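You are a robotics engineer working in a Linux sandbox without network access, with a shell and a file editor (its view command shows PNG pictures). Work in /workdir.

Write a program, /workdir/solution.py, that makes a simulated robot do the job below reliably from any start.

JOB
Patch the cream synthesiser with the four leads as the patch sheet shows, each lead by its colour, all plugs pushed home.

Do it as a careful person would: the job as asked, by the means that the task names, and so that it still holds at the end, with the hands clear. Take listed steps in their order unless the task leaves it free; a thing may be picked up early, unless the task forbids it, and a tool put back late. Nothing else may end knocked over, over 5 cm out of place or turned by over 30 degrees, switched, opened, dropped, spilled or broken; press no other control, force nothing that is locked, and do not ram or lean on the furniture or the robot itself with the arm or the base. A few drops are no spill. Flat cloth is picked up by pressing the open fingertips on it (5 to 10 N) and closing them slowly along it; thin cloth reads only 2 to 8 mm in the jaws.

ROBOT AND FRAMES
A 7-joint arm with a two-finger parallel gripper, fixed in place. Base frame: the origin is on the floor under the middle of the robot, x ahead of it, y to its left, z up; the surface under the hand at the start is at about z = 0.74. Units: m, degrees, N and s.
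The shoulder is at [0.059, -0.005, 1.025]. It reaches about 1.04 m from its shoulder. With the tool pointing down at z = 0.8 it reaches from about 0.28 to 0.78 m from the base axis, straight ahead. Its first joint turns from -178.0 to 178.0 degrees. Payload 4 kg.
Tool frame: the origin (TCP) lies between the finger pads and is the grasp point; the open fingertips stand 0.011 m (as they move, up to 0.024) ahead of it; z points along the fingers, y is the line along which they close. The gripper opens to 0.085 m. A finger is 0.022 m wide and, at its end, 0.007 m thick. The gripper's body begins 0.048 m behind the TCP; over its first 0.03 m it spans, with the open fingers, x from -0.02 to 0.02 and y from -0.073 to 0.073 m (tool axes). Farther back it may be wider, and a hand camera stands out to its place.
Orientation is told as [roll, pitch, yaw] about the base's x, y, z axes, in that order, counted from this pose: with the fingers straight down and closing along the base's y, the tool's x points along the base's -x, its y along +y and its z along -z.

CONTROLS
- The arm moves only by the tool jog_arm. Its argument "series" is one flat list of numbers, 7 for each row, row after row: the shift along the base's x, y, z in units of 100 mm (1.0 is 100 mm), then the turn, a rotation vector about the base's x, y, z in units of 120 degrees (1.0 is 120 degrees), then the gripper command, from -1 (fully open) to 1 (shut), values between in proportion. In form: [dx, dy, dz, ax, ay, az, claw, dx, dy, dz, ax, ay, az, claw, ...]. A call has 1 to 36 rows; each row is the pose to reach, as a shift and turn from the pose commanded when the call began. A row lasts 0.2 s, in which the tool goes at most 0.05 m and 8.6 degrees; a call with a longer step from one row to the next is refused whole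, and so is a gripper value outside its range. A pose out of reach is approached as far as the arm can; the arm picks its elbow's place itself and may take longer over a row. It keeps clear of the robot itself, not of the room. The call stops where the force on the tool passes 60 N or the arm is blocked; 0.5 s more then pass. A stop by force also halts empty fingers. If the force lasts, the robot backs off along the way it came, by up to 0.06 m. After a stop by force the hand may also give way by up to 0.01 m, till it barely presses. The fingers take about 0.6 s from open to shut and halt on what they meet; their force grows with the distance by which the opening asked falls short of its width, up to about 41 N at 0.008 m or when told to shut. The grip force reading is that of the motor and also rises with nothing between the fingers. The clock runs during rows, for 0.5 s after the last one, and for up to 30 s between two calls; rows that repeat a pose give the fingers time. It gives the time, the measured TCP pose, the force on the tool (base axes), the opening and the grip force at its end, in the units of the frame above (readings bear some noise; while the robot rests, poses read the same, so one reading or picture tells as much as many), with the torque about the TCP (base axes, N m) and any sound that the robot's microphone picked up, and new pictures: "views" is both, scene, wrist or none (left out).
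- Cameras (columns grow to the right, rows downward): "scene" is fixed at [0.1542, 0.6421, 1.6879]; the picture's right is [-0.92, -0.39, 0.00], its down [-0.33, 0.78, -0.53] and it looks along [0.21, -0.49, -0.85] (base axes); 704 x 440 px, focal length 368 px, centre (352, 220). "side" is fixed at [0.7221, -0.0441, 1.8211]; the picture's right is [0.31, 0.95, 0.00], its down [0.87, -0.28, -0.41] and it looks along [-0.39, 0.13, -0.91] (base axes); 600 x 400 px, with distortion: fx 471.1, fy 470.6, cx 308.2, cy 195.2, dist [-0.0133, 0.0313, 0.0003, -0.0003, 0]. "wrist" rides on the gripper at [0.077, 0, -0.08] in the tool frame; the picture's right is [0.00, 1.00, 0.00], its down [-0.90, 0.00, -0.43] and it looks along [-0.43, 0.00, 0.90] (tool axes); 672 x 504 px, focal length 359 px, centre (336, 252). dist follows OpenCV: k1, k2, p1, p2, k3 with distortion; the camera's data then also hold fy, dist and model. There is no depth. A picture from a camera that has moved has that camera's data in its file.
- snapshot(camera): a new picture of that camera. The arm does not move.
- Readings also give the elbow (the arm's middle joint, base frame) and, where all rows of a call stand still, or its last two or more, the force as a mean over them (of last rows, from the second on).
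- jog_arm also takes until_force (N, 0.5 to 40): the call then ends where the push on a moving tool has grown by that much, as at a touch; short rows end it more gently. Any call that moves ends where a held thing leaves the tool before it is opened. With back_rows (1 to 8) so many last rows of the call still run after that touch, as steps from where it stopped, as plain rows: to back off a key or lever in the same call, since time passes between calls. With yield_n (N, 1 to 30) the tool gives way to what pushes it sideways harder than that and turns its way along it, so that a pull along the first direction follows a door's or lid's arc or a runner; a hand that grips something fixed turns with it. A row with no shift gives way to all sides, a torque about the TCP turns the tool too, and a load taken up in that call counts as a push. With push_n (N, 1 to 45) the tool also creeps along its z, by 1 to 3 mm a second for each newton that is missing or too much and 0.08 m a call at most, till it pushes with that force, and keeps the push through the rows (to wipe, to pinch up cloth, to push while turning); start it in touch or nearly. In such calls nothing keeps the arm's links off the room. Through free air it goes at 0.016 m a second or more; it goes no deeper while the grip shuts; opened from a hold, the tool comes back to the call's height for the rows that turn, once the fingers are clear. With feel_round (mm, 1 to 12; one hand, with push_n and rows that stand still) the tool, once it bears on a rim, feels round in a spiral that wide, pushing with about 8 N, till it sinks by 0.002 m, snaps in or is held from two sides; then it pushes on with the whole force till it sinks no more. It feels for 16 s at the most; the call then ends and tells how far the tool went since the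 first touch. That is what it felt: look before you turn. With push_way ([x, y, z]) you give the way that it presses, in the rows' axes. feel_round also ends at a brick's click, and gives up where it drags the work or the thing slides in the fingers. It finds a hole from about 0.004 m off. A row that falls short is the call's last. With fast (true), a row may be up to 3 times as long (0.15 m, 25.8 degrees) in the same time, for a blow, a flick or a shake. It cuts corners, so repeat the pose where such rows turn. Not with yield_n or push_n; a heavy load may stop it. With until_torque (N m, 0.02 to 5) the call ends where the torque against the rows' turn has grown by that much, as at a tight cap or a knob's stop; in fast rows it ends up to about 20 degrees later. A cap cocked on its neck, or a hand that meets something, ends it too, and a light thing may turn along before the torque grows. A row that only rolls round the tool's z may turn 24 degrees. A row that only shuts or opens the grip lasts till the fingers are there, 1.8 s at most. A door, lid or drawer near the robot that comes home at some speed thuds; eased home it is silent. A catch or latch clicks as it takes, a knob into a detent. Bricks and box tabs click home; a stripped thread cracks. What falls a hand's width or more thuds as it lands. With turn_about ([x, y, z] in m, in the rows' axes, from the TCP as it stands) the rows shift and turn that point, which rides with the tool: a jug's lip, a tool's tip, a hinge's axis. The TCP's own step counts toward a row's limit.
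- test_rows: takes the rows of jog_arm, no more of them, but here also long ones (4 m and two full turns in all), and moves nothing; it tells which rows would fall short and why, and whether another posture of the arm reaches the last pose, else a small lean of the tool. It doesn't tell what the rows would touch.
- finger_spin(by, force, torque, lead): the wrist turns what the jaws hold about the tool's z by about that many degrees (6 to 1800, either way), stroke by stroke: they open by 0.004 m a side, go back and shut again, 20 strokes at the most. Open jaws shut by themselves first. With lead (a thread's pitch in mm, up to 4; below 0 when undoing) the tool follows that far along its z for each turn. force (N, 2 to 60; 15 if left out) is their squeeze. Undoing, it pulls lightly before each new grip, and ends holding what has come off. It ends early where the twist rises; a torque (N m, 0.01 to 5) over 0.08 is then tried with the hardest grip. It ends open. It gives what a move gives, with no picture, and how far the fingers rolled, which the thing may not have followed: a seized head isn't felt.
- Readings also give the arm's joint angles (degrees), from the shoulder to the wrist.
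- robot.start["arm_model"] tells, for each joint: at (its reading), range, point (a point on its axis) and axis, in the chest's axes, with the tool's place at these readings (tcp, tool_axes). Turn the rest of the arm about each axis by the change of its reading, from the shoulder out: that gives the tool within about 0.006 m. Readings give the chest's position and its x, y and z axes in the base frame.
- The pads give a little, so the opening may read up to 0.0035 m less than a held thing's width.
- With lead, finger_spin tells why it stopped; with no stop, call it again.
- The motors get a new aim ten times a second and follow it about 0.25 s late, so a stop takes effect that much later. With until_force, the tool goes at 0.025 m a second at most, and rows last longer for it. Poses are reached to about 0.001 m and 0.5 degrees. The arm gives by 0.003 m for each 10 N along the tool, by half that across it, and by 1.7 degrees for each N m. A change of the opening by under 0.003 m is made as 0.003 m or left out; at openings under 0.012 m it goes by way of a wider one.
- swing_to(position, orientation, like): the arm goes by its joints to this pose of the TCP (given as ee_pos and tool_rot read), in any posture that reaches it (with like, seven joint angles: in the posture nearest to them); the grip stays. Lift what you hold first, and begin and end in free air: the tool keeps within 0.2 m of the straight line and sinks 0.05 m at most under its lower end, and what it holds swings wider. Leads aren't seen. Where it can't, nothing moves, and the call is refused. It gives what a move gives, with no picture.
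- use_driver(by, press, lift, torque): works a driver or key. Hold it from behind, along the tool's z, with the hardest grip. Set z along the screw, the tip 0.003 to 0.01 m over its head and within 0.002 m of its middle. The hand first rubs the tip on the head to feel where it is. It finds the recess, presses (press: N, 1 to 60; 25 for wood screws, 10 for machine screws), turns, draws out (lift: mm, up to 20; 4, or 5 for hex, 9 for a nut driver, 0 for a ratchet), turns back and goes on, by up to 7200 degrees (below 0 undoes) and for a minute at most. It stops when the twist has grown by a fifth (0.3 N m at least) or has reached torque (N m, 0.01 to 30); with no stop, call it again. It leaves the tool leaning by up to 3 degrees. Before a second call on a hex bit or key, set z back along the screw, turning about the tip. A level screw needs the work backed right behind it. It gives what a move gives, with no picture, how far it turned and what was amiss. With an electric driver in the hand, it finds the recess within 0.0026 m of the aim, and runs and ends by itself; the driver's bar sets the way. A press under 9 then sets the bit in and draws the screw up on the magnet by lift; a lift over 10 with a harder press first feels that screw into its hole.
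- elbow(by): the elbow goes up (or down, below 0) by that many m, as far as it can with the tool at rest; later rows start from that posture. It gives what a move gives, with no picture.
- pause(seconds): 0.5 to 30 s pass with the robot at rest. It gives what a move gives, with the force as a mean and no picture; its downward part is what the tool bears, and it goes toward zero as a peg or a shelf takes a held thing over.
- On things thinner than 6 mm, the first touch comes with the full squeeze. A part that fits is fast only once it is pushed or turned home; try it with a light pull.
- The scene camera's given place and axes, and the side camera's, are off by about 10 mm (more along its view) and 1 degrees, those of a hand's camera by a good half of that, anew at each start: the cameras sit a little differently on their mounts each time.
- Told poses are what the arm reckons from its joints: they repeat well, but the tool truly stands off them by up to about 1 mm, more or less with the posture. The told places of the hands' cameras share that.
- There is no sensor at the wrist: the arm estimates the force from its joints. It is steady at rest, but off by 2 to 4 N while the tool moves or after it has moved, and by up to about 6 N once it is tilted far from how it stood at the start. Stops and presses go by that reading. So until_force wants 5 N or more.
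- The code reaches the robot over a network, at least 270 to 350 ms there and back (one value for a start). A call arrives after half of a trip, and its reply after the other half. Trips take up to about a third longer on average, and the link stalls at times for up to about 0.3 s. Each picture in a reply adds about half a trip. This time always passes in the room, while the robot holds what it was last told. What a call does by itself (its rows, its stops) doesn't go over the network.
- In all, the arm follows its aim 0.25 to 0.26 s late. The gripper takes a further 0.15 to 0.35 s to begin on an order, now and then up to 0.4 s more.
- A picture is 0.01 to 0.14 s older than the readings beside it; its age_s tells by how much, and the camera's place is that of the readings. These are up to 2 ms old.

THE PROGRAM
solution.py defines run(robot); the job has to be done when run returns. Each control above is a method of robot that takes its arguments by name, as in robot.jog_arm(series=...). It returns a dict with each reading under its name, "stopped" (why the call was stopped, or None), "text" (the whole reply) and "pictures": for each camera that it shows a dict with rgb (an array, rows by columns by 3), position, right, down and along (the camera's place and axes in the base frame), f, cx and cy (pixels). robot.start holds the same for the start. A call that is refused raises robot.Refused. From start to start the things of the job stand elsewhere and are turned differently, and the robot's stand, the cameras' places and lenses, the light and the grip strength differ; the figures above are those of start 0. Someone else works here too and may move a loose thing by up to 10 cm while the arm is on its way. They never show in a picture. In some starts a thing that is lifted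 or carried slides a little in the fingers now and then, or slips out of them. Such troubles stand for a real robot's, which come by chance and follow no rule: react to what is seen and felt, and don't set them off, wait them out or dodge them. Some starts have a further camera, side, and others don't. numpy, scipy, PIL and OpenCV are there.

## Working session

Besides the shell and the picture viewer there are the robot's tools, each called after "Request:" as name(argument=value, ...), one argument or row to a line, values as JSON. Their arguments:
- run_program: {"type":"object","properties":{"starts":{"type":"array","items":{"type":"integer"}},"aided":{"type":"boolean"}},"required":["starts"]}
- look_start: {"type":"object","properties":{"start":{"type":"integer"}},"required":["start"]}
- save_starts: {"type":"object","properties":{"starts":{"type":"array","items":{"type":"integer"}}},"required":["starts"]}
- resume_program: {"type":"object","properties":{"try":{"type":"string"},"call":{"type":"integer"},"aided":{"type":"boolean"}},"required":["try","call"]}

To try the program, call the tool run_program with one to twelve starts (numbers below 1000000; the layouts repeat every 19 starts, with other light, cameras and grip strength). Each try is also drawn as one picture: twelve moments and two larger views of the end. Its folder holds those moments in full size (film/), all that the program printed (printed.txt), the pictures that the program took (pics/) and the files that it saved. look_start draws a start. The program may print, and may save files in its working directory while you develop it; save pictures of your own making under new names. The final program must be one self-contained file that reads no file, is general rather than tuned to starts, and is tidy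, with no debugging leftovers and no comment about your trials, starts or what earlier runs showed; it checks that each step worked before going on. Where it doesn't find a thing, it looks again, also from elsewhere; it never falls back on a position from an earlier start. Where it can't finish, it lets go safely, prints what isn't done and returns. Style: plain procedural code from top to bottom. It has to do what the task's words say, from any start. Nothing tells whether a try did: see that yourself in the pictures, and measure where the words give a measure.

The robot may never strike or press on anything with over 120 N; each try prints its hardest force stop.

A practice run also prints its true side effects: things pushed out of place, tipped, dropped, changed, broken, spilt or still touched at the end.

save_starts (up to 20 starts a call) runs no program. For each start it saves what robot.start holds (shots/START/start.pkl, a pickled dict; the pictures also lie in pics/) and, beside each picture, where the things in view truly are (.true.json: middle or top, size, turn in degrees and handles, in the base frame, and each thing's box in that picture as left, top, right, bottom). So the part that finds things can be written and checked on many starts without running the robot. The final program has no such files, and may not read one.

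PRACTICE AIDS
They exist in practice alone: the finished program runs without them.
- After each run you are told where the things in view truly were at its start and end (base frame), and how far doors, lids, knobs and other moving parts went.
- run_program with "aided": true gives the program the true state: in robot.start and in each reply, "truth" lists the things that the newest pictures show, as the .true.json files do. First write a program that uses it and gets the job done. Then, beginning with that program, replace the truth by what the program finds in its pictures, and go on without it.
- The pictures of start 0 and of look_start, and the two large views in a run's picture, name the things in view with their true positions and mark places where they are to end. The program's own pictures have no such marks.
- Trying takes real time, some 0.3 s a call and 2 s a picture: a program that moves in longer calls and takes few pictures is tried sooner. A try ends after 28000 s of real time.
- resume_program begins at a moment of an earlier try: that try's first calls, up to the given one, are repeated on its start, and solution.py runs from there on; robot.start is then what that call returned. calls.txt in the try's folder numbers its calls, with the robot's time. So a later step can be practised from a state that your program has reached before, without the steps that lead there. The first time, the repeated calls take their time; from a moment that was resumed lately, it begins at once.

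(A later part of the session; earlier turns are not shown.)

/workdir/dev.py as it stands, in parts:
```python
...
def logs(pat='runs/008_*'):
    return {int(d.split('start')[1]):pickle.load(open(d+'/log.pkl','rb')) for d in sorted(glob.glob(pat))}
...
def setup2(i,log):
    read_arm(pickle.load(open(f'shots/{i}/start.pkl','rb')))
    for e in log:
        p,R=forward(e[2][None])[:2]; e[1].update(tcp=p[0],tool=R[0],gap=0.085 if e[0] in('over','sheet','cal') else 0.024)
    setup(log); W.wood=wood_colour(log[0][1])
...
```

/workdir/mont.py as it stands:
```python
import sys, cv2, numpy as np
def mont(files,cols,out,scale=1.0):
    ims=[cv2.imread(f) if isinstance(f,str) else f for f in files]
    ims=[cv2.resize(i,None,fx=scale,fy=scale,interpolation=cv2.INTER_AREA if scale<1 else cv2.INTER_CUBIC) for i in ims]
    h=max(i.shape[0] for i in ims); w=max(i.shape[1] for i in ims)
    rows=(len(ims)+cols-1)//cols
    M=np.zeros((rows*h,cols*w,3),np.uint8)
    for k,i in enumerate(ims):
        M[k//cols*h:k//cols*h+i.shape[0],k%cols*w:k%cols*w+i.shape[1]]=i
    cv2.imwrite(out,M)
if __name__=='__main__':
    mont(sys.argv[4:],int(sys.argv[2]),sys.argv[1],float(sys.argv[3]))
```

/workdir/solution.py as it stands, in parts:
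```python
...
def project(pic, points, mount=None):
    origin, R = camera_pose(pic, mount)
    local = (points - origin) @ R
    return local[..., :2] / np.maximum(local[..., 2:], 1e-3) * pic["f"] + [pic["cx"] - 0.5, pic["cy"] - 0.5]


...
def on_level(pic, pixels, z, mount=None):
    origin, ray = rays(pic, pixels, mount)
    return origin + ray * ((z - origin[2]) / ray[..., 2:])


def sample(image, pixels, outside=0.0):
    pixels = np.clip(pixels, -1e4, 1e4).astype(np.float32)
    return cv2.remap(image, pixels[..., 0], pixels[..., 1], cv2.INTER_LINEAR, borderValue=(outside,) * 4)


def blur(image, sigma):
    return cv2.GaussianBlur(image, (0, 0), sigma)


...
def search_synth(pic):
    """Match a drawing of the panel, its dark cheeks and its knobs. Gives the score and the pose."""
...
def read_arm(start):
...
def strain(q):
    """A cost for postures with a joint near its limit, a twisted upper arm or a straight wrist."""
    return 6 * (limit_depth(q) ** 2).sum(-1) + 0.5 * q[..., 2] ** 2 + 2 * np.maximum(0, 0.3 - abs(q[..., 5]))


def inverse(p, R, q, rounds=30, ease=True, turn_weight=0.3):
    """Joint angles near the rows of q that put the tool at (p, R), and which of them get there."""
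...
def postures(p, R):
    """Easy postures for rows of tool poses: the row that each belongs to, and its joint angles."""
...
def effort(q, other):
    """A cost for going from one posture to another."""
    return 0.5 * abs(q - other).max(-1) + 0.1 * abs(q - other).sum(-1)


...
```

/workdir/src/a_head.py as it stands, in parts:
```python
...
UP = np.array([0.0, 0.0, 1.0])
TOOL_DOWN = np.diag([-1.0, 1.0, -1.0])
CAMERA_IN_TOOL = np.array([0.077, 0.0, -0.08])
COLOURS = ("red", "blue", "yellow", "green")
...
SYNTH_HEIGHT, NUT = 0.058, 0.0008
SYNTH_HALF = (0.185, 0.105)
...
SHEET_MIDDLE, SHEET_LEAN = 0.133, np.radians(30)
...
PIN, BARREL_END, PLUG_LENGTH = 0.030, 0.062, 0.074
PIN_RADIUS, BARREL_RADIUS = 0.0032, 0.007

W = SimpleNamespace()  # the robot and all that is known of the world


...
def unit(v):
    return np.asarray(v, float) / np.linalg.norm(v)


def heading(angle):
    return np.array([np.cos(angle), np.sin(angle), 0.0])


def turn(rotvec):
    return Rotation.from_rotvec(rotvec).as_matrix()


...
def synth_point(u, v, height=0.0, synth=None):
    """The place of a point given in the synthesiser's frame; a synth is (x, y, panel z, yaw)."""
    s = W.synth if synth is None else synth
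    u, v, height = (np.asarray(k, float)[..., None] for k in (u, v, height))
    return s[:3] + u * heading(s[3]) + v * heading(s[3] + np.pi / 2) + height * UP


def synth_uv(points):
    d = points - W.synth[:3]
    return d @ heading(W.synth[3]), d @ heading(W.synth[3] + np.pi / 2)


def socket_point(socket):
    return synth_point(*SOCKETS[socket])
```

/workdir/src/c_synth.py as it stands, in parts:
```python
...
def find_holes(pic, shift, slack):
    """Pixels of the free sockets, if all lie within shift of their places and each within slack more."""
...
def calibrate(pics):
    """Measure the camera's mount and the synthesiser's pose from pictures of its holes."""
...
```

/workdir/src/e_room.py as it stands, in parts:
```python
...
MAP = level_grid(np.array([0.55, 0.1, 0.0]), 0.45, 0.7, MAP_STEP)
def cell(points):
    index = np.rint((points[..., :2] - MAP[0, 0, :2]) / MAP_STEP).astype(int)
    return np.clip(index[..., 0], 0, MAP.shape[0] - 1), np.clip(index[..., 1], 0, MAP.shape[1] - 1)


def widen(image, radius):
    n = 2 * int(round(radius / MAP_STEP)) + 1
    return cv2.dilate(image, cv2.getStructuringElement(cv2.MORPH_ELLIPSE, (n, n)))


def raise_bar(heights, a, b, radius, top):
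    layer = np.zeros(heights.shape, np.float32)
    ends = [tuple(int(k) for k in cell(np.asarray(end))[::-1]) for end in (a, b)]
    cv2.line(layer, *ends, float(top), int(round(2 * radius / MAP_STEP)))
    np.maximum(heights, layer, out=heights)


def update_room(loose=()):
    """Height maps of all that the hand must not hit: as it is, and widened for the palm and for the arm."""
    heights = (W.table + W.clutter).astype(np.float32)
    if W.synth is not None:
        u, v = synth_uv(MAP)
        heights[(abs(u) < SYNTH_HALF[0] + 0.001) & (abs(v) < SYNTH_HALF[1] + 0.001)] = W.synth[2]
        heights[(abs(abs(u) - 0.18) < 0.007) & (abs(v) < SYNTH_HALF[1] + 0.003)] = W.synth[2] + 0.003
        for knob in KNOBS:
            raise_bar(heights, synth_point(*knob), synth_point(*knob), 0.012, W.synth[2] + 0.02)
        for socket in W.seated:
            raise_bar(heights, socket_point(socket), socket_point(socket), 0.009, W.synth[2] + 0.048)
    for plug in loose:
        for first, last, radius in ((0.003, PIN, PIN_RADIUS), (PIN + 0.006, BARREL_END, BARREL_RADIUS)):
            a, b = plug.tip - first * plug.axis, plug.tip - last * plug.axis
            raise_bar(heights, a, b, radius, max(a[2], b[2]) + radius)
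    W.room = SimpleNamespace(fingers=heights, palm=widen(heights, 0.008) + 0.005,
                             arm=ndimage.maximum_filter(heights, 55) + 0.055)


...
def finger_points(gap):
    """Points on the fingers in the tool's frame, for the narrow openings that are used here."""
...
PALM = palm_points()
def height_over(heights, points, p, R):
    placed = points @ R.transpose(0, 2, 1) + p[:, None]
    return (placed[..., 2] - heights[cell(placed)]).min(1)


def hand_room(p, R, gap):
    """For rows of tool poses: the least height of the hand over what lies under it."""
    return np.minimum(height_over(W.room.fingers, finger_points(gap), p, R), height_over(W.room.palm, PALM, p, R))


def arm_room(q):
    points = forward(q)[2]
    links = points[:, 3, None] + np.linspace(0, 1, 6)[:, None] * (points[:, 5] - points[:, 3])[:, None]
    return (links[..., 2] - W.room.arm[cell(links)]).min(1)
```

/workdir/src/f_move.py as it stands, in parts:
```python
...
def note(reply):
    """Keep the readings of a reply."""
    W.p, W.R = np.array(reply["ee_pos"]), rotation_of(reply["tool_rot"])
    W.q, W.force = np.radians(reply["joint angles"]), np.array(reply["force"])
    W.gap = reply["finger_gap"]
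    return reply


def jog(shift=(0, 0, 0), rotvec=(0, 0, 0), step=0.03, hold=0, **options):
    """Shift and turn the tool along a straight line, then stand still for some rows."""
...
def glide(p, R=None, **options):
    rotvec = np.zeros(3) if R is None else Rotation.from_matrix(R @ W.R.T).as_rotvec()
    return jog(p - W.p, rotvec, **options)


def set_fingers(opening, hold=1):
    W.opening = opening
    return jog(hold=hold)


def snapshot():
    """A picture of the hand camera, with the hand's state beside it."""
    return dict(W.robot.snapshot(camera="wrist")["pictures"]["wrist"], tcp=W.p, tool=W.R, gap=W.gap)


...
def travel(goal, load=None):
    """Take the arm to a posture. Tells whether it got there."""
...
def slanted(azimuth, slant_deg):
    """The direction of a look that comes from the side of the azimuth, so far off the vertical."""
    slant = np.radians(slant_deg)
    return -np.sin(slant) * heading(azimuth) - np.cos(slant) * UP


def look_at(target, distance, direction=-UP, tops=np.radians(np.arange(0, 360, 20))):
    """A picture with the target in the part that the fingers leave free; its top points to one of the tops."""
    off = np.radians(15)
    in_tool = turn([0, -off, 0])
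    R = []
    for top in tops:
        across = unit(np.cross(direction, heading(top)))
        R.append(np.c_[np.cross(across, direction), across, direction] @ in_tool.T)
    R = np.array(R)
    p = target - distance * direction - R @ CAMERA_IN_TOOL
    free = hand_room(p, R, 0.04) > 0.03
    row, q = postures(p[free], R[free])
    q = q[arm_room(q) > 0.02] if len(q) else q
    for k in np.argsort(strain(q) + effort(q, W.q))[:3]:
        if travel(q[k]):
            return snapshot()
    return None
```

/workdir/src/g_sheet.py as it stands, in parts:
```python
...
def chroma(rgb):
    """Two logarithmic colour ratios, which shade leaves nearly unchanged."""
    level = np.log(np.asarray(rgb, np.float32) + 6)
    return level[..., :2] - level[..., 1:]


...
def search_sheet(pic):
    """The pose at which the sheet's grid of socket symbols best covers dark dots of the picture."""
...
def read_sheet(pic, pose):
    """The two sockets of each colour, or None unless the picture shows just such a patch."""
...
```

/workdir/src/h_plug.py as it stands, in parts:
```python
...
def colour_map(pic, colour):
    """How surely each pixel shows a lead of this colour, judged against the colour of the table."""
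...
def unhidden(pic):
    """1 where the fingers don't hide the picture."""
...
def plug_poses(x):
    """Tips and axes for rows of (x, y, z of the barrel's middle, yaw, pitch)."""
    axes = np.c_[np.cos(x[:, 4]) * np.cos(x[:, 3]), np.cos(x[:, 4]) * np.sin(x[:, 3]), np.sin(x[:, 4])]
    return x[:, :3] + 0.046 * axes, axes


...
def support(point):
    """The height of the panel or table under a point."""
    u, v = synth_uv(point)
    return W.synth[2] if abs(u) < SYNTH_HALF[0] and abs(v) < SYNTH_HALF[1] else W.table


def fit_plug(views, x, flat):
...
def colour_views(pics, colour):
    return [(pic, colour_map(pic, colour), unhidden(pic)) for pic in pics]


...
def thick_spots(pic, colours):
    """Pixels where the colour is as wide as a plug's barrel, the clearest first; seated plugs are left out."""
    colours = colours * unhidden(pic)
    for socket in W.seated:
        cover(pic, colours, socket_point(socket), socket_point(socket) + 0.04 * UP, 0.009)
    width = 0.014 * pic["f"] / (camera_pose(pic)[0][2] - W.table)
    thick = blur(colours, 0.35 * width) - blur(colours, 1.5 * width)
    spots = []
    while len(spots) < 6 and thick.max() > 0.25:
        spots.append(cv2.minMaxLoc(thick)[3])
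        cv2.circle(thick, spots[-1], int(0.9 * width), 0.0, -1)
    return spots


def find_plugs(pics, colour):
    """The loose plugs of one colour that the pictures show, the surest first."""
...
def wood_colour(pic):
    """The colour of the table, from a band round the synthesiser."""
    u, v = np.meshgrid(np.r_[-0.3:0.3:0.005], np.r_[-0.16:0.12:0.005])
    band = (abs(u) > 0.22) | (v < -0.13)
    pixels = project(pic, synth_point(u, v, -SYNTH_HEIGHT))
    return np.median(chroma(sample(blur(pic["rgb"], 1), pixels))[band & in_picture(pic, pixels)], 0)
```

```bash
cd /workdir && python3 - <<'EOF'
s=open('src/f_move.py').read()
old=s[s.index('def look_at'):]
new='''def in_sight(target, direction):
    points = target - np.r_[0.012:0.15:0.004][:, None] * direction
    return (points[:, 2] > W.room.fixed[cell(points)]).all()


def look_at(target, distance, directions, tops=np.radians(np.r_[0:360:30])):
    """A picture of the target from the handiest of the directions, with its top toward one of the tops."""
    in_tool = turn([0, -np.radians(15), 0])  # puts the target where the fingers leave the picture free
    p, R = [], []
    for direction in [d for d in directions if in_sight(target, d)] or directions:
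        for top in tops:
            across = unit(np.cross(direction, heading(top)))
            R.append(np.c_[np.cross(across, direction), across, direction] @ in_tool.T)
            p.append(target - distance * direction - R[-1] @ CAMERA_IN_TOOL)
    p, R = np.array(p), np.array(R)
    free = hand_room(p, R, 0.04) > 0.03
    q = postures(p[free], R[free])[1]
    q = q[arm_room(q) > 0.02]
    for k in np.argsort(strain(q) + effort(q, W.q))[:4]:
        if travel(q[k]):
            return snapshot()
    return None
'''
s=s.replace(old,new)
s=s.replace('''def snapshot():''','''def touch_down(way, force=6, step=0.002):
    """Go down by way at the most, till something is felt. Tells whether it was."""
    return bool(jog(-way * UP, step=step, until_force=force)["stopped"])


def snapshot():''')
s=s.replace('''    W.gap = reply["finger_gap"]
''','''    W.gap = reply["finger_gap"]
    W.snapped |= "snap" in reply["text"].partition("heard")[2]
''')
open('src/f_move.py','w').write(s)

s=open('src/e_room.py').read()
s=s.replace('''    for plug in loose:
''','''    fixed = heights.copy()
    for plug in loose:
''')
s=s.replace("W.room = SimpleNamespace(fingers=heights,","W.room = SimpleNamespace(fixed=fixed, fingers=heights,")
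s=s.replace('''    if W.synth is not None:
''','''    if W.sheet is not None:
        right, back = ((MAP - W.sheet[:3]) @ heading(W.sheet[3] + k) for k in (0, np.pi / 2))
        under = (abs(right) < 0.22) & (back > -0.105) & (back < 0.115)
        heights[under] = W.table + np.clip((back[under] + 0.085) / np.tan(SHEET_LEAN), 0.025, 0.275)
    if W.synth is not None:
''')
open('src/e_room.py','w').write(s)
EOF
cat > src/i_survey.py <<'EOF'


# ---------------------------------------------------------------- looking round

def ground():
    """The map's points, each on the table or on the panel."""
    u, v = synth_uv(MAP)
    return MAP + np.where((abs(u) < SYNTH_HALF[0]) & (abs(v) < SYNTH_HALF[1]), W.synth[2], W.table)[..., None] * UP


def map_table(pic):
    """From a picture of the whole table: where it is bare, and where coloured heaps lie on it."""
    rgb = sample(blur(pic["rgb"], 1) * unhidden(pic)[..., None], project(pic, MAP + W.table * UP))
    off_wood = np.linalg.norm(chroma(rgb) - W.wood, axis=-1)
    wood = ((off_wood < 0.25) & (rgb.max(2) > 0.45 * np.percentile(rgb.max(2), 75))).astype(np.uint8)
    W.bare = 1 - widen(1 - widen(wood, 0.016), 0.016)
    heap = ((off_wood > 0.25) & (np.linalg.norm(chroma(rgb), axis=-1) > 0.5) & (W.bare == 0)).astype(np.uint8)
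    u, v = synth_uv(MAP)
    heap[(abs(u) < 0.24) & (abs(v) < 0.16)] = 0
    W.clutter = 0.09 * widen(1 - widen(1 - heap, 0.016), 0.024)


def map_cables(pics):
    """Note where leads lie on the table or the panel, as far as all the pictures show it."""
    points = ground() + 0.002 * UP
    pixels = [project(pic, points) for pic in pics]
    shown = np.min([sample(unhidden(pic), at) for pic, at in zip(pics, pixels)], 0) > 0.5
    for colour in COLOURS:
        marks = [(sample(colour_map(pic, colour), at) > 0.6).astype(np.uint8) for pic, at in zip(pics, pixels)]
        agreed = np.max(marks, 0) & np.min([widen(mark, 0.002) for mark in marks], 0)
        W.cables[colour][shown] = agreed[shown]


def lies_under(colour):
    """How often other leads cut the picture of this one."""
    own = W.cables[colour]
    over = np.max([W.cables[other] for other in COLOURS if other != colour], 0) & widen(own, 0.03)
    labels, count = ndimage.label(own, np.ones((3, 3)))
    pieces = [k for k in range(1, count + 1) if (labels == k).sum() > 20]
    joined = ndimage.label(own | widen(over, 0.002), np.ones((3, 3)))[0]
    return len(pieces) - len({joined[labels == k][0] for k in pieces})


def overview(place=(0.54, 0.13)):
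    return look_at(np.r_[place, W.table], 0.63, [slanted(np.pi, 6)], np.radians([0, -20, 20]))


def close_views(place, distance=0.25):
    """Two pictures of a place from different sides."""
    directions = [slanted(azimuth, 20) for azimuth in np.radians(np.r_[0:360:45])] + [-UP]
    first = look_at(place, distance, directions)
    if first is None:
        return []
    sight = unit(place - np.array(first["position"]))
    second = look_at(place, distance, [d for d in directions + [slanted(a, 35) for a in np.r_[0:6.2:0.785]]
                                       if d @ sight < np.cos(np.radians(26))])
    return [first] if second is None else [first, second]


def likely_places(colour):
    """Places to look for a lead's plugs: where they were last, then what wider looks suggest, then all over."""
    if colour in W.last_seen:
        yield W.last_seen[colour]
    for centre in ((0.54, 0.13), (0.5, -0.1), (0.5, 0.4)):
        pic = overview(centre)
        for pixel in [] if pic is None else thick_spots(pic, colour_map(pic, colour))[:3]:
            place = on_level(pic, pixel, W.table + BARREL_RADIUS)
            if support(on_level(pic, pixel, W.synth[2])) > W.table:
                place = on_level(pic, pixel, W.synth[2] + BARREL_RADIUS)
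            if W.room.fixed[cell(place)] < W.synth[2] + 0.05 and np.linalg.norm(place[:2]) < 0.9:
                yield place
    for u, v in ((0.27, 0), (0, -0.15), (-0.27, 0), (0, 0.12), (0.45, 0), (-0.45, 0)):
        yield synth_point(u, v, -0.04)


def survey(colour):
    """Find the loose plugs of a lead and what lies round them. Gives the plugs of that lead."""
    for place in likely_places(colour):
        for _ in range(2):
            update_room()
            pics = close_views(place)
            plugs = find_plugs(pics, colour) if pics else []
            if not plugs:
                break
            place = np.mean([p.middle for p in plugs if np.linalg.norm(p.middle - plugs[0].middle) < 0.1], 0)
            if all(sample(unhidden(pic), project(pic, plugs[0].tip - np.c_[[0.02, 0.08]] * plugs[0].axis)[None]).min()
                   for pic in pics):
                break
        if plugs:
            W.last_seen[colour] = place
            W.loose = plugs + [p for other in COLOURS if other != colour and free_sockets(other)
                               for p in find_plugs(pics, other)]
            map_cables(pics)
            return plugs
    return []


def feel_panel():
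    """Touch the panel between its sockets with the shut fingers, which gives its height and the table's."""
    set_fingers(0.0)
    R = np.array([turn(yaw * UP) @ TOOL_DOWN for yaw in np.radians(np.r_[0:360:30])])
    q = postures(np.tile(synth_point(0, -0.02, 0.024 + 0.04), (len(R), 1)), R)[1]
    if len(q) and travel(q[np.argmin(strain(q) + effort(q, W.q))]):
        felt = touch_down(0.025, step=0.005) or touch_down(0.04)
        if felt:
            W.synth[2] = W.p[2] - 0.024
            W.table = W.synth[2] - SYNTH_HEIGHT
        jog(0.07 * UP)
    set_fingers(OPENING)


def locate_synth():
    """Find the synthesiser from high above. Gives the picture, or None."""
    for centre in ((0.54, 0.13), (0.5, -0.05), (0.5, 0.3), (0.62, 0.13)):
        pic = overview(centre)
        fit, pose = (0, None) if pic is None else search_synth(pic)
        if fit > 0.4:
            W.synth = pose
            return pic
    return None


def measure_synth():
    """Look at the holes from all round, to measure the synthesiser's place and the camera's mount."""
    pics = []
    rounds = ([(0, 20, 0.26), (70, 40, 0.2), (140, 15, 0.24), (0, 42, 0.18), (-70, 40, 0.2), (-140, 15, 0.24)],
              [(35, 25, 0.22), (105, 25, 0.28), (-35, 25, 0.22), (-105, 25, 0.28)])
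    for views in rounds:
        for azimuth, slant, distance in views:
            side = W.synth[3] + np.radians(90 + azimuth)
            pic = look_at(synth_point(0, -0.02), distance, [slanted(side, slant)], side + np.radians([0, -15, 15]))
            pics += [] if pic is None else [pic]
        if pics and calibrate(pics):
            return True
    return False


def find_patch():
    """Look at the sheet till it has been read."""
    target = synth_point(0, 0.28, 0.07)
    for aside, distance in ((0, 0.48), (0, 0.45), (0.15, 0.5), (-0.15, 0.5), (0, 0.38)):
        front = W.synth[3] - np.pi / 2
        pic = look_at(target + aside * heading(W.synth[3]), distance, [slanted(front, slant) for slant in (26, 32)],
                      front + np.radians([180, 160, 200]))
        if pic is not None:
            pose = search_sheet(pic)
            patch = read_sheet(pic, pose)
            if patch:
                W.sheet, W.patch = pose, patch
                return True
            if np.linalg.norm(pose[:3] - target) < 0.25:
                target = pose[:3]
    return False
EOF
cat > src/j_plan.py <<'EOF'


# ---------------------------------------------------------------- planning grips

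def free_sockets(colour):
    return [socket for socket in W.patch[colour] if socket not in W.seated]


def anchor(colour):
    """Where the lead leaves its seated plug, or None."""
    seated = [socket for socket in W.patch[colour] if socket in W.seated]
    return socket_point(seated[0]) + 0.044 * UP if seated else None


def plug_frame(axis):
    """Axes x along the plug, y level and z as nearly up as can be."""
    side = unit(np.cross(UP, axis) + [1e-9, 0, 0])
    return np.c_[axis, side, np.cross(axis, side)]


def grip(tilt_deg, flip=False, roll_deg=0, way=0.046, opening=OPENING):
    """A grip in the plug's frame, counted from its tip: the fingers lean toward the tip by the tilt."""
    tilt, roll = np.radians([tilt_deg, roll_deg])
    R = turn([roll, 0, 0]) @ turn([0, -tilt, 0]) @ np.diag([-1.0, 1.0, -1.0] if flip else [1.0, -1.0, -1.0])
    depth = BARREL_RADIUS - FLOOR_GAP - 0.011 * abs(np.sin(tilt)) - (opening / 2 + 0.007) * abs(np.sin(roll))
    p = np.array([-way, 0, 0]) + turn([roll, 0, 0]) @ [0, 0, -depth] - 0.024 * R[:, 2]
    return SimpleNamespace(p=p, R=R, opening=opening, tilt=tilt_deg, way=way,
                           cost=(OPENING - opening) * 100 + abs(roll_deg) / 15)


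def grip_poses(grips, tip, axis):
    frame = plug_frame(axis)
    return np.array([tip + frame @ g.p for g in grips]), np.array([frame @ g.R for g in grips])


def cable_cost(p, R, opening, cables):
    """For rows of tool poses: a cost for cables under the fingertips or between them."""
    points = np.concatenate([finger_points(gap) for gap in (opening, 0.019)])
    placed = points[points[:, 2] > 0.01] @ R.transpose(0, 2, 1) + p[:, None]
    low = placed[..., 2] < W.room.fixed[cell(placed)] + 0.006
    return 3.0 * ((cables[cell(placed)] > 0) & low).any(1)


def cables_beside(plug):
    """The map of all leads without the plug itself."""
    own = np.zeros(MAP.shape[:2], np.float32)
    raise_bar(own, plug.tip - 0.03 * plug.axis, plug.tip - 0.075 * plug.axis, 0.014, 1)
    return np.max([W.cables[c] * (own == 0 if c == plug.colour else 1) for c in COLOURS], 0)


def rate_grips(grips, tip, axis, cables):
    """The grips that the hand and the arm can take on a plug that lies so, as (cost, grip, posture over it)."""
    p, R = grip_poses(grips, tip, axis)
    cost = np.array([g.cost for g in grips])
    for opening in {g.opening for g in grips}:
        same = np.array([g.opening == opening for g in grips])
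        cost[same] += cable_cost(p[same], R[same], opening, cables)
        cost[same] += np.where(hand_room(p[same], R[same], opening) > 0, 0, np.inf)
        cost[same] += np.where(hand_room(p[same], R[same], opening + 0.004) > 0, 0, 0.7)
    free = np.flatnonzero(np.isfinite(cost))
    free = free[np.argsort(cost[free])[:60]]
    row, q = postures(p[free], R[free])
    row = free[row]
    over, reached = inverse(p[row] + HOVER * UP, R[row], q, rounds=8, ease=False)
    good = reached & (arm_room(q) > 0) & (abs(over - q).max(1) < 0.6)
    cost = cost[row] + (strain(q) + strain(over)) / 2
    return sorted([(cost[k], grips[row[k]], over[k]) for k in np.flatnonzero(good)], key=lambda option: option[0])


def plugging_grips():
    """Grips that lean so far that the plug can be stood upright without the hand meeting the panel."""
    grips = [grip(tilt, opening=opening) for tilt in (46, 50, 55, 60) for opening in (OPENING, 0.02)]
    for g in grips:
        g.cost += abs(g.tilt - 57) / 20
    return grips


def moving_grips():
    """Grips that will do to lay a plug somewhere else."""
    grips = [grip(tilt, flip, roll, way, opening) for tilt in range(-45, 46, 15) for flip in (False, True)
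             for roll in (0, -10, 10) for way in (0.046, 0.036, 0.017) for opening in (OPENING, 0.02)]
    for g in grips:
        g.cost += abs(g.tilt) / 90 + (0.046 - g.way) * 50
    return grips


def hold_of(g):
    """The tip and the axis of a gripped plug in the tool's frame."""
    return SimpleNamespace(tip=-g.R.T @ g.p, axis=g.R[0].copy())


def upright(hold, azimuth):
    """The tool's axes when the held plug points down and the wrist leans toward the azimuth."""
    lean = unit(hold.axis * hold.axis[2] - UP)
    return (np.c_[-UP, heading(azimuth), np.cross(-UP, heading(azimuth))]
            @ np.c_[hold.axis, lean, np.cross(hold.axis, lean)].T)


def rate_pluggings(hold, socket, start):
    """The ways to push a held plug into a socket, as (cost, posture over the socket)."""
    azimuths = np.radians(np.r_[0:360:15])
    R = np.array([upright(hold, azimuth) for azimuth in azimuths])
    p = socket_point(socket) - PIN * UP - R @ hold.tip
    palm = height_over(W.room.palm, PALM, p, R)
    free = np.flatnonzero((hand_room(p, R, OPENING + 0.004) > 0))
    row, q = postures(p[free], R[free])
    row = free[row]
    over, reached = inverse(p[row] + (PIN + AIM_HEIGHT) * UP, R[row], q, rounds=8, ease=False)
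    away, left = inverse(p[row] - 0.04 * R[row, :, 2] + 0.03 * UP, R[row], q, rounds=8, ease=False)
    good = reached & left & (arm_room(q) > 0.005) & (np.maximum(abs(over - q), abs(away - q)).max(1) < 0.6)
    cost = strain(q) + strain(over) + effort(over, start) + 30 * np.maximum(0, 0.02 - palm[row])
    return sorted([(cost[k], over[k]) for k in np.flatnonzero(good)], key=lambda option: option[0])


def plan_plugging(plug):
    """The best way to take a lying plug straight to a socket, or None."""
    if not plug.flat:
        return None
    socket = min(free_sockets(plug.colour), key=lambda s: np.linalg.norm(socket_point(s) - plug.middle))
    plans = []
    for cost, g, q in rate_grips(plugging_grips(), plug.tip, plug.axis, cables_beside(plug))[:6]:
        plans += [SimpleNamespace(cost=cost + more / 2, plug=plug, grip=g, q=q, socket=socket)
                  for more, _ in rate_pluggings(hold_of(g), socket, q)[:1]]
    return min(plans, key=lambda plan: plan.cost, default=None)


def resting_places(plug):
    """Poses on the bare table from which the plug could be taken to a socket, as (cost, tip, axis)."""
    others = np.max([W.cables[colour] for colour in COLOURS if colour != plug.colour], 0)
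    taken = ((W.bare == 0) | (W.room.fingers > W.table + 0.002)).astype(np.uint8)
    shut = widen(taken, 0.04) | widen(others, 0.03)
    middles = MAP[::12, ::12][shut[::12, ::12] == 0] + (W.table + BARREL_RADIUS) * UP
    middles, yaws = np.repeat(middles, 24, 0), np.tile(np.radians(np.r_[0:360:15]), len(middles))
    tips, axes = plug_poses(np.c_[middles, yaws, 0 * yaws])
    cost = 4 * np.linalg.norm(middles - plug.middle, axis=1) + 0.5 * np.arccos(np.clip(axes @ plug.axis, -1, 1))
    cost += widen(W.cables[plug.colour], 0.02)[cell(middles)] * 0.3 + 3 * widen(taken, 0.012)[cell(tips)]
    if anchor(plug.colour) is not None:
        cost += 30 * np.maximum(0, np.linalg.norm(tips - PLUG_LENGTH * axes - anchor(plug.colour), axis=1) - 0.28)
    g = grip(55)
    frames = np.stack([axes, np.cross(UP, axes), np.tile(UP, (len(axes), 1))], 2)
    p, R = tips + frames @ g.p, frames @ g.R
    reach = np.linalg.norm(p - 0.31 * R[:, :, 2] - W.arm.points[1], axis=1)
    order = [k for k in np.argsort(cost) if 0.33 < reach[k] < 0.66][:1500]
    order = np.array(order, int)[hand_room(p[order] + 0.002 * UP, R[order], 0.05) > 0][:150]
    row, q = postures(p[order], R[order])
    row = order[row]
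    best = {}
    for k, total in sorted(zip(row, cost[row] + strain(q) + 9 * (arm_room(q) < 0.02)), key=lambda pair: pair[1]):
        best.setdefault(k, (total, tips[k], axes[k]))
    return list(best.values())


def plan_moving(plug):
    """The best way to lay a plug where it can be gripped for plugging, or None."""
    cables, plans = cables_beside(plug), []
    options = rate_grips(moving_grips(), plug.tip, plug.axis, cables)
    places = resting_places(plug)[:40] if options else []
    for cost, g, q in options[:10] if places else []:
        p, R = (np.concatenate(k) for k in zip(*(grip_poses([g], tip, axis) for _, tip, axis in places)))
        row, there = postures(p + HOVER * UP, R)
        down, reached = inverse(p[row], R[row], there, rounds=8, ease=False)
        good = reached & (hand_room(p[row], R[row], OPENING) > 0) & (arm_room(down) > 0)
        total = cost + np.array([places[k][0] for k in row]) + strain(there) / 2 + effort(there, q) / 2
        plans += [SimpleNamespace(cost=total[k], plug=plug, grip=g, q=q, socket=None, there=there[k],
                                  rest=places[row[k]][1:]) for k in np.flatnonzero(good)]
    return min(plans, key=lambda plan: plan.cost, default=None)


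def plan_next(plugs):
    """The best next step for a lead: a plug to a socket, or else to a better place on the table."""
    plans = []
    for plug in plugs:
        update_room([other for other in W.loose if other is not plug])
        plan = plan_plugging(plug)
        if plan is None or plan.cost > 3:
            moving = plan_moving(plug)
            if moving is not None:
                moving.cost += 2
                plans.append(moving)
        plans += [] if plan is None else [plan]
    return min(plans, key=lambda plan: plan.cost, default=None)
EOF
cat > src/k_act.py <<'EOF'


# ---------------------------------------------------------------- handling a plug

def holding():
    return W.gap > 0.003


def plug_load(hold):
    return hold.tip - np.c_[[0.0, 0.03, 0.06]] * hold.axis


def held_tip(hold):
    return W.p + W.R @ hold.tip


def pick(plan):
    """Grip the planned plug and lift it. Gives how it sits in the hand, or None if it isn't held."""
    plug, g = plan.plug, plan.grip
    update_room(W.loose)
    set_fingers(g.opening)
    if not travel(plan.q):
        return None
    again = fit_plug(colour_views([snapshot()], plug.colour), plug.x, plug.flat)
    trace('again', again.quality, plug.quality, again.middle - plug.middle)
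    if again.quality < 0.4 * plug.quality or np.linalg.norm(again.middle - plug.middle) > 0.008:
        return None
    plug = again if plug.flat else plug
    p, R = (k[0] for k in grip_poses([g], plug.tip, plug.axis))
    glide(p + 0.012 * UP, R)
    glide(p + 0.006 * UP, R)
    if plug.flat:
        felt = touch_down(0.006 + FLOOR_GAP + 0.003)
        early = W.p[2] + FLOOR_GAP - p[2]
        trace('touch', felt, early)
        if early > 0.005:
            jog(HOVER * UP)
            return None
        if felt and early < 0.0015:
            plug.tip = plug.tip + early * UP
        jog(FLOOR_GAP * UP if felt else 0.003 * UP)
    else:
        touch_down(0.006)
    tip, axis = W.R.T @ (plug.tip - W.p), W.R.T @ plug.axis
    hold = SimpleNamespace(tip=tip * [1, 0, 1], axis=unit(axis * [1, 0, 1]), colour=plug.colour)
    set_fingers(0.0)
    trace('gripped', W.gap, hold.tip, hold.axis, pic=True)
    jog(HOVER * UP)
    trace('lifted', W.gap, pic=True)
    return hold if holding() else None


def let_go(opening=OPENING + 0.002):
    """Open the fingers and draw them back."""
    set_fingers(opening)
    jog(-0.04 * W.R[:, 2], step=0.012)
    jog(0.04 * UP)


def lay_down(hold):
    """Lower the held plug to what lies under it, and let go."""
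    lowest = min(held_tip(hold)[2], W.p[2] + (finger_points(W.gap) @ W.R[2]).min())
    way = lowest - support(held_tip(hold))
    if not touch_down(max(way - 0.012, 0.001), force=8, step=0.005):
        touch_down(0.016)
    jog(FLOOR_GAP * UP)
    set_fingers(OPENING + 0.002)
    jog(HOVER * UP, step=0.015)


def move_plug(plan):
    hold = pick(plan)
    if hold is None:
        return False
    update_room([other for other in W.loose if other is not plan.plug])
    travel(plan.there, plug_load(hold))
    W.last_seen[hold.colour] = W.p * [1, 1, 0] + W.table * UP
    lay_down(hold)
    return True


def refind_socket(pic, socket):
    """The socket's place as this picture shows it, or None if the holes aren't where they were."""
    holes = find_holes(pic, 0.002, 0.003)
    offsets = [on_level(pic, pixel, W.synth[2] + NUT) - NUT * UP - socket_point(s) for s, pixel in holes.items()]
    weights = [1 / (0.02 + np.linalg.norm(socket_point(s) - socket_point(socket))) ** 2 for s in holes]
    trace('holes', {s: (o[:2] * 1000).round(1).tolist() for s, o in zip(holes, offsets)})
    if not holes:
        return None
    return socket_point(socket) + np.average(offsets, 0, weights)


def push_home(hold, socket):
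    """Push a plug that has entered its socket till it snaps. Tells whether it did."""
    W.snapped = False
    for force in (14, 12, 12):
        touch_down(0.04, force=force)
        jog(hold=1)
        trace('push', W.snapped, held_tip(hold) - socket_point(socket), W.force)
        if W.snapped:
            break
    return W.snapped


def plug_in(plan):
    """Take the planned plug to its socket and push it home. Tells whether it is home."""
    hold = pick(plan)
    if hold is None:
        return False
    update_room([other for other in W.loose if other is not plan.plug])
    others = [p.middle for p in W.loose if p.colour == hold.colour and p is not plan.plug]
    if not any(travel(q, plug_load(hold)) for _, q in rate_pluggings(hold, plan.socket, W.q)[:4]):
        lay_down(hold)
        return False
    if not holding():
        return False
    trace('over', W.gap, held_tip(hold), pic=True)
    target = refind_socket(snapshot(), plan.socket)
    target = socket_point(plan.socket) if target is None else target
    R = Rotation.align_vectors([-UP], [W.R @ hold.axis])[0].as_matrix() @ W.R
    for _ in range(2):
        glide(target + 0.008 * UP - R @ hold.tip, R)
    trace('aimed', held_tip(hold) - target, pic=True)
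    touch_down(0.045, force=7)
    trace('entered', held_tip(hold) - target, W.force)
    if held_tip(hold)[2] > target[2] - 0.008:
        trace('MISS', pic=True)
        reply = jog(hold=3, push_n=10, feel_round=6, push_way=[0, 0, -1])
        trace('felt', reply['text'][-300:], held_tip(hold) - target, pic=True)
    home = push_home(hold, plan.socket)
    jog(0.0006 * max(W.force[2] - 3, 0) * UP)
    trace('eased', W.force)
    if home:
        W.seated[plan.socket] = hold.colour
    let_go()
    trace('left', pic=True)
    if others:
        away = others[0] - socket_point(plan.socket)
        W.last_seen[hold.colour] = others[0] - unit(away * [1, 1, 0]) * max(0, np.linalg.norm(away) - 0.3) / 2
    return home
EOF
cat > src/l_main.py <<'EOF'


# ---------------------------------------------------------------- the job

def begin(robot):
    W.robot, W.snapped, W.opening = robot, False, OPENING
    W.table, W.mount, W.synth, W.sheet = 0.74, np.zeros(6), None, None
    W.seated, W.last_seen, W.loose = {}, {}, []
    W.cables = {colour: np.zeros(MAP.shape[:2], np.uint8) for colour in COLOURS}
    W.clutter = np.where(MAP[..., 0] > 0.62, 0.28, 0.08)
    read_arm(robot.start)
    note(robot.start)
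    update_room()
    glide(np.r_[W.p[:2], max(W.p[2], 1.1)])


def get_to_know_the_table():
    """Find the synthesiser, read the sheet and map the table. Gives what went wrong, or None."""
    whole = locate_synth()
    if whole is None:
        return "the synthesiser wasn't found"
    W.wood = wood_colour(whole)
    if not find_patch():
        return "the patch sheet couldn't be read"
    map_table(whole)
    update_room()
    feel_panel()
    if not measure_synth():
        return "the synthesiser's sockets couldn't be measured"
    map_table(whole)
    map_cables([whole])
    for colour in COLOURS:
        spots = [on_level(whole, pixel, W.table) for pixel in thick_spots(whole, colour_map(whole, colour))]
        spots = [spot for spot in spots if W.bare[cell(spot)]][:2]
        if spots:
            W.last_seen[colour] = np.mean([s for s in spots if np.linalg.norm(s - spots[0]) < 0.1], 0)
    trace('known', W.synth, W.mount, W.patch, W.last_seen)
    return None


def run(robot):
    begin(robot)
    trouble = get_to_know_the_table()
    if trouble:
        print("Not done:", trouble)
        return
    for colour in ORDER:
        for attempt in range(7):
            if not free_sockets(colour):
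                break
            plugs = survey(colour)
            trace('survey', colour, [(p.x, p.flat, p.quality) for p in plugs], [lies_under(c) for c in COLOURS])
            plan = plan_next(plugs)
            if plan is None:
                trace('NOPLAN')
                break
            trace('plan', plan.cost, plan.grip.tilt, plan.grip.way, plan.grip.opening, plan.socket, np.degrees(plan.q).round(), getattr(plan, 'rest', ''))
            done = plug_in(plan) if plan.socket else move_plug(plan)
            trace('RESULT', colour, plan.socket, done)
    update_room()
    overview()
    print(W.seated)
EOF
cat > src/z_debug.py <<'EOF'


# DEBUG
import pickle, traceback, os
ORDER = ("green", "yellow", "blue", "red")
np.set_printoptions(suppress=True, precision=4, linewidth=250)
LOG = []
class Spy:
    def __init__(s, robot):
        s.r = robot; s.start = robot.start; s.Refused = robot.Refused; s.n = 0; s.t = 0; s.truth = None
    def __getattr__(s, name):
        def call(**k):
            try: r = getattr(s.r, name)(**k)
            except s.Refused as e:
                trace('REFUSED', name, e); raise
            s.n += 1; s.t = r.get('time_s', s.t)
            if r.get('truth') and r.get('pictures'): s.truth = r['truth']
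            if name == 'snapshot': LOG.append(dict(n=s.n, tcp=W.p, tool=W.R, gap=W.gap, q=W.q, truth=r.get('truth'), W=state()))
            if any('reach' in x for x in r): trace('SHORT', name, [x for x in r if 'reach' in x])
            if 'heard' in r['text'] or (r.get('stopped') and 'until_force' not in k): trace('TEXT', r.get('stopped'), r['text'].partition('heard')[2][:80])
            return r
        return call
def state():
    import copy
    return copy.deepcopy({k: v for k, v in vars(W).items() if k in ('table', 'mount', 'synth', 'sheet', 'seated', 'wood', 'patch', 'last_seen', 'loose')})
def dump(name):
    pickle.dump({k: v for k, v in vars(W).items() if k not in ('robot', 'room')}, open(name, 'wb'))
def trace(tag, *a, pic=False):
    if pic: W.robot.snapshot(camera='wrist')
    with open('trace.txt', 'a') as f: print(W.robot.n, round(W.robot.t), tag, *[round(x, 4) if isinstance(x, float) else x for x in a], file=f)
    if tag == 'survey':
        import gzip
        pickle.dump({k: v for k, v in vars(W).items() if k not in ('robot', 'room')}, gzip.open('W%03d.pkl.gz' % W.robot.n, 'wb', 1))
_run = run
def run(robot):
    try: _run(Spy(robot))
    except Exception:
        trace('CRASH', traceback.format_exc()); print('CRASH')
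    pickle.dump(LOG, open('log.pkl', 'wb'))
EOF
python3 - <<'EOF'
s=open('/workdir/src/a_head.py').read()
s=s.replace('''
W = Simple''','''
OPENING = 0.024     # of the fingers round a plug
FLOOR_GAP = 0.0012  # between the fingertips and what a plug lies on
HOVER = 0.06        # height from which a plug is approached, and to which it is lifted
AIM_HEIGHT = 0.03   # of a plug's tip over its socket, for the last look

W = Simple''')
open('/workdir/src/a_head.py','w').write(s)
EOF
cat > build.sh <<'EOF'
cd /workdir && cat src/[a-z]_*.py > solution.py && python3 -c "import ast;ast.parse(open('solution.py').read())" && wc -l solution.py
EOF
sh build.sh
cat > t8.py <<'EOF'
exec(open('dev.py').read())
L=logs(); ims=[]
def trace(*a,**k): pass
for i,log in L.items():
    setup2(i,log); W.sheet=search_sheet(log[1][1]); W.patch=read_sheet(log[1][1],W.sheet); W.q=log[-1][2]
    W.cables = {colour: np.zeros(MAP.shape[:2], np.uint8) for colour in COLOURS}
    whole=log[0][1]; map_table(whole); map_cables([whole]); update_room()
    print(i,[lies_under(c) for c in COLOURS],[[on_level(whole,px,W.table)[:2].round(2).tolist() for px in thick_spots(whole,colour_map(whole,c)) if W.bare[cell(on_level(whole,px,W.table))]] for c in COLOURS])
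    for c in ('green','blue','red'):
        pics=[e[1] for e in log if e[0]==c]; P=find_plugs(pics,c); W.loose=P+[p for o in COLOURS if o!=c for p in find_plugs(pics,o)]; map_cables(pics)
        t=time.time(); pl=plan_next(P)
        print('   ',c,None if pl is None else (round(pl.cost,2),pl.grip.tilt,pl.grip.way,pl.grip.opening,pl.socket,np.degrees(pl.q).round().astype(int).tolist(),pl.plug.tip[:2],pl.plug.axis[:2],[k[:2] for k in getattr(pl,'rest',[])]),round(time.time()-t,1),lies_under(c))
    im=np.dstack([W.bare*90,W.bare*90,np.clip((W.room.fingers-W.table)*1500,0,255)]).astype(np.uint8)
    for c,k in zip(COLOURS,[(0,0,255),(255,80,0),(0,255,255),(0,255,0)]): im[W.cables[c]>0]=k
    ims.append(im[::-1,::-1])
mont(ims[:6],3,'v/a.png',0.7)
EOF
python3 t8.py
```

```text
1317 solution.py
1 [0, 0, 0, 0] [[[0.49, 0.52], [0.49, 0.48], [0.51, 0.52], [0.5, 0.48]], [[0.51, -0.09], [0.49, -0.06], [0.52, -0.08], [0.5, -0.05]], [[0.82, -0.11], [0.41, -0.16], [0.42, -0.17], [0.41, -0.13]], [[0.79, 0.11], [0.46, -0.25], [0.47, -0.21], [0.45, -0.25], [0.47, -0.26], [0.48, -0.22]]]
    green (np.float64(2.76), 0, 0.046, 0.024, None, [-31, 37, 2, 100, -1, 44, 22], array([ 0.4128, -0.2401]), array([-0.9783,  0.2071]), [array([ 0.3676, -0.2759]), array([-0.9659, -0.2588])]) 2.5 0
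    blue (np.float64(1.52), 46, 0.046, 0.024, (3, 0), [8, 67, 17, 52, 7, 102, -149], array([ 0.4702, -0.1095]), array([-0.8857, -0.4642]), []) 1.5 0
    red (np.float64(3.1), 0, 0.046, 0.024, None, [49, 62, -2, 43, 2, 74, -55], array([0.4491, 0.5199]), array([-0.9974,  0.0716]), [array([0.3555, 0.5845]), array([-0.7071,  0.7071])]) 2.0 0
16 [0, 0, 0, 0] [[[0.4, 0.48], [0.38, 0.52], [0.41, 0.49], [0.39, 0.53], [0.37, 0.52]], [[0.36, -0.12], [0.36, -0.08], [0.37, -0.12], [0.37, -0.08]], [[0.76, 0.05], [0.37, -0.15], [0.37, -0.19], [0.39, -0.15], [0.39, -0.19]], [[0.76, 0.27], [0.45, -0.26], [0.44, -0.22], [0.46, -0.26], [0.45, -0.22]]]
    green (np.float64(1.22), 50, 0.046, 0.024, (2, 1), [-7, 66, 16, 59, 12, 99, -148], array([ 0.3954, -0.2284]), array([-0.9618, -0.2737]), []) 0.6 1
    blue (np.float64(2.41), 50, 0.046, 0.02, (3, 0), [5, 60, 32, 81, -10, 93, -153], array([ 0.3146, -0.1092]), array([-0.9996,  0.0284]), []) 1.6 0
    red (np.float64(2.97), 0, 0.046, 0.024, None, [57, 53, -3, 63, 2, 63, 144], array([0.3454, 0.5061]), array([-0.9192, -0.3937]), [array([0.3002, 0.551 ]), array([-0.866,  0.5  ])]) 2.2 0
17 [0, 0, 0, 0] [[[0.37, 0.52], [0.36, 0.48], [0.38, 0.51], [0.37, 0.47], [0.34, 0.49]], [], [[0.78, -0.15], [0.4, -0.23], [0.39, -0.19], [0.41, -0.23], [0.41, -0.2]], [[0.75, 0.07], [0.35, -0.31], [0.33, -0.27], [0.35, -0.27], [0.36, -0.31], [0.34, -0.31]]]
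    green (np.float64(0.86), 55, 0.046, 0.024, (2, 1), [-18, 63, 12, 70, 22, 92, -147], array([ 0.3029, -0.3188]), array([-0.9756, -0.2194]), []) 0.6 0
    blue (np.float64(1.06), 55, 0.046, 0.024, (3, 0), [-5, 61, 31, 84, -8, 93, -153], array([ 0.2602, -0.1489]), array([-0.981 ,  0.1938]), []) 1.5 0
    red (np.float64(0.69), 55, 0.046, 0.024, (0, 0), [31, 73, -9, 47, -39, 90, 126], array([0.3382, 0.5315]), array([-0.8789,  0.477 ]), []) 0.6 0
31 [0, 0, 0, 0] [[[0.47, 0.57], [0.48, 0.54], [0.48, 0.58], [0.49, 0.54]], [[0.39, -0.05], [0.38, -0.01], [0.4, -0.04], [0.39, -0.0], [0.37, -0.01], [0.41, -0.04]], [[0.8, -0.01], [0.38, -0.14], [0.37, -0.09], [0.38, -0.09], [0.39, -0.13], [0.49, -0.14]], [[0.35, -0.21], [0.37, -0.21], [0.34, -0.21], [0.37, -0.17]]]
    green (np.float64(0.89), 55, 0.046, 0.024, (2, 1), [-6, 63, 22, 74, 6, 94, -150], array([ 0.3083, -0.2089]), array([-0.9932, -0.1167]), []) 0.6 0
    blue (np.float64(1.41), 46, 0.046, 0.024, (3, 0), [20, 57, 27, 83, -3, 87, -152], array([ 0.3511, -0.0597]), array([-0.9255, -0.3787]), []) 1.5 0
    red (np.float64(3.31), 0, 0.046, 0.024, None, [55, 68, 4, 30, -4, 82, -42], array([0.4252, 0.5624]), array([-0.9809, -0.1944]), [array([0.3315, 0.6325]), array([-0.7071,  0.7071])]) 1.8 0
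38 [0, 0, 0, 0] [[[0.34, 0.46], [0.36, 0.43], [0.35, 0.47], [0.37, 0.43]], [[0.32, -0.2]], [[0.69, 0.02], [0.32, -0.28], [0.31, -0.24], [0.33, -0.28], [0.33, -0.24]], [[0.7, 0.23], [0.32, -0.35], [0.31, -0.31], [0.33, -0.35], [0.33, -0.31]]]
    green (np.float64(0.91), 55, 0.046, 0.024, (2, 1), [-21, 63, 15, 71, 18, 92, -148], array([ 0.2713, -0.3142]), array([-0.9959, -0.0904]), []) 0.6 0
    blue (np.float64(3.82), 15, 0.046, 0.024, None, [-32, 30, -2, 116, 13, 47, 22], array([ 0.2598, -0.1973]), array([-0.9992, -0.0403]), [array([ 0.4755, -0.3685]), array([-0.7071, -0.7071])]) 2.2 0
    red (np.float64(2.97), 0, 0.046, 0.024, None, [56, 44, -5, 85, 5, 52, -39], array([0.2951, 0.4407]), array([-0.9182, -0.3962]), [array([0.3242, 0.527 ]), array([-0.866,  0.5  ])]) 2.4 0
5 [0, 0, 0, 0] [[[0.31, 0.57], [0.32, 0.54], [0.32, 0.58], [0.34, 0.54]], [[0.43, -0.03], [0.43, -0.07], [0.44, -0.03], [0.44, -0.07]], [[0.81, 0.17], [0.3, -0.04], [0.31, 0.0], [0.31, -0.04], [0.32, 0.0], [0.32, -0.04]], [[0.37, -0.2], [0.35, -0.17], [0.38, -0.2], [0.36, -0.16]]]
    green (np.float64(0.84), 55, 0.046, 0.024, (2, 1), [2, 59, 18, 82, 17, 85, -148], array([ 0.3305, -0.2189]), array([-0.8895, -0.4569]), []) 0.6 0
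    blue (np.float64(1.99), 46, 0.046, 0.024, (3, 0), [-22, 65, -35, 67, 19, 101, 158], array([ 0.386, -0.023]), array([-0.9865,  0.1638]), []) 1.8 2
    red (np.float64(2.92), 0, 0.046, 0.024, None, [64, 54, -3, 61, 3, 65, -47], array([0.2714, 0.555 ]), array([-0.9358, -0.3526]), [array([0.2282, 0.599 ]), array([-0.866,  0.5  ])]) 2.2 0
7 [0, 0, 0, 0] [[[0.39, 0.49], [0.37, 0.45], [0.4, 0.48], [0.39, 0.44], [0.36, 0.45], [0.37, 0.49]], [[0.4, -0.12], [0.41, -0.08], [0.39, -0.12], [0.42, -0.09]], [[0.69, -0.01], [0.33, -0.23], [0.34, -0.19], [0.34, -0.23], [0.35, -0.19]], [[0.38, -0.31], [0.38, -0.27], [0.39, -0.31], [0.39, -0.27]]]
    green (np.float64(1.32), 50, 0.046, 0.024, (2, 1), [-17, 65, 20, 63, 5, 99, -150], array([ 0.3295, -0.2604]), array([-0.9995,  0.0305]), []) 0.6 0
    blue (np.float64(1.71), 50, 0.046, 0.024, (3, 0), [-1, 64, 33, 70, -15, 102, -157], array([ 0.3502, -0.1078]), array([-0.9817,  0.1902]), []) 0.6 0
    red (np.float64(2.48), 0, 0.046, 0.024, None, [52, 51, -1, 69, -7, 63, 110], array([0.3463, 0.504 ]), array([-0.9289,  0.3489]), [array([0.3002, 0.551 ]), array([-0.866,  0.5  ])]) 2.4 0
8 [0, 0, 0, 0] [[[0.51, 0.62], [0.53, 0.58], [0.52, 0.63], [0.54, 0.59]], [[0.51, -0.05], [0.53, -0.01], [0.52, -0.06], [0.54, -0.02], [0.51, -0.01], [0.5, -0.04]], [[0.41, -0.12], [0.42, -0.08], [0.43, -0.12], [0.43, -0.08], [0.61, -0.14], [0.6, -0.15]], [[0.51, -0.17], [0.51, -0.21], [0.5, -0.21], [0.52, -0.17], [0.5, -0.17], [0.53, -0.21]]]
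    green (np.float64(2.78), 0, 0.046, 0.024, None, [-20, 37, 1, 99, -1, 44, 26], array([ 0.459, -0.169]), array([-0.9973, -0.0737]), [array([ 0.3676, -0.2039]), array([-0.9659, -0.2588])]) 2.5 0
    blue (np.float64(2.53), 46, 0.046, 0.024, (3, 0), [-20, 73, -25, 42, 10, 112, 158], array([ 0.4672, -0.0325]), array([-0.9166,  0.3998]), []) 1.5 1
    red (np.float64(3.82), -15, 0.046, 0.024, None, [55, 64, -5, 42, 12, 61, -29], array([0.4673, 0.5886]), array([-0.8479, -0.5301]), [array([0.3555, 0.6085]), array([-0.7071,  0.7071])]) 1.2 0
```

```bash
cd /workdir && wc -l src/* && sed -i 's/int(0.9 \* width), 0.0, -1)/int(1.5 * width), 0.0, -1)/; s/thick.max() > 0.25/thick.max() > 0.17/' src/h_plug.py
```

```text
   77 src/a_head.py
   51 src/b_cam.py
  110 src/c_synth.py
   77 src/d_arm.py
   99 src/e_room.py
  117 src/f_move.py
   53 src/g_sheet.py
  158 src/h_plug.py
  153 src/i_survey.py
  181 src/j_plan.py
  140 src/k_act.py
   62 src/l_main.py
   39 src/z_debug.py
 1317 total
```

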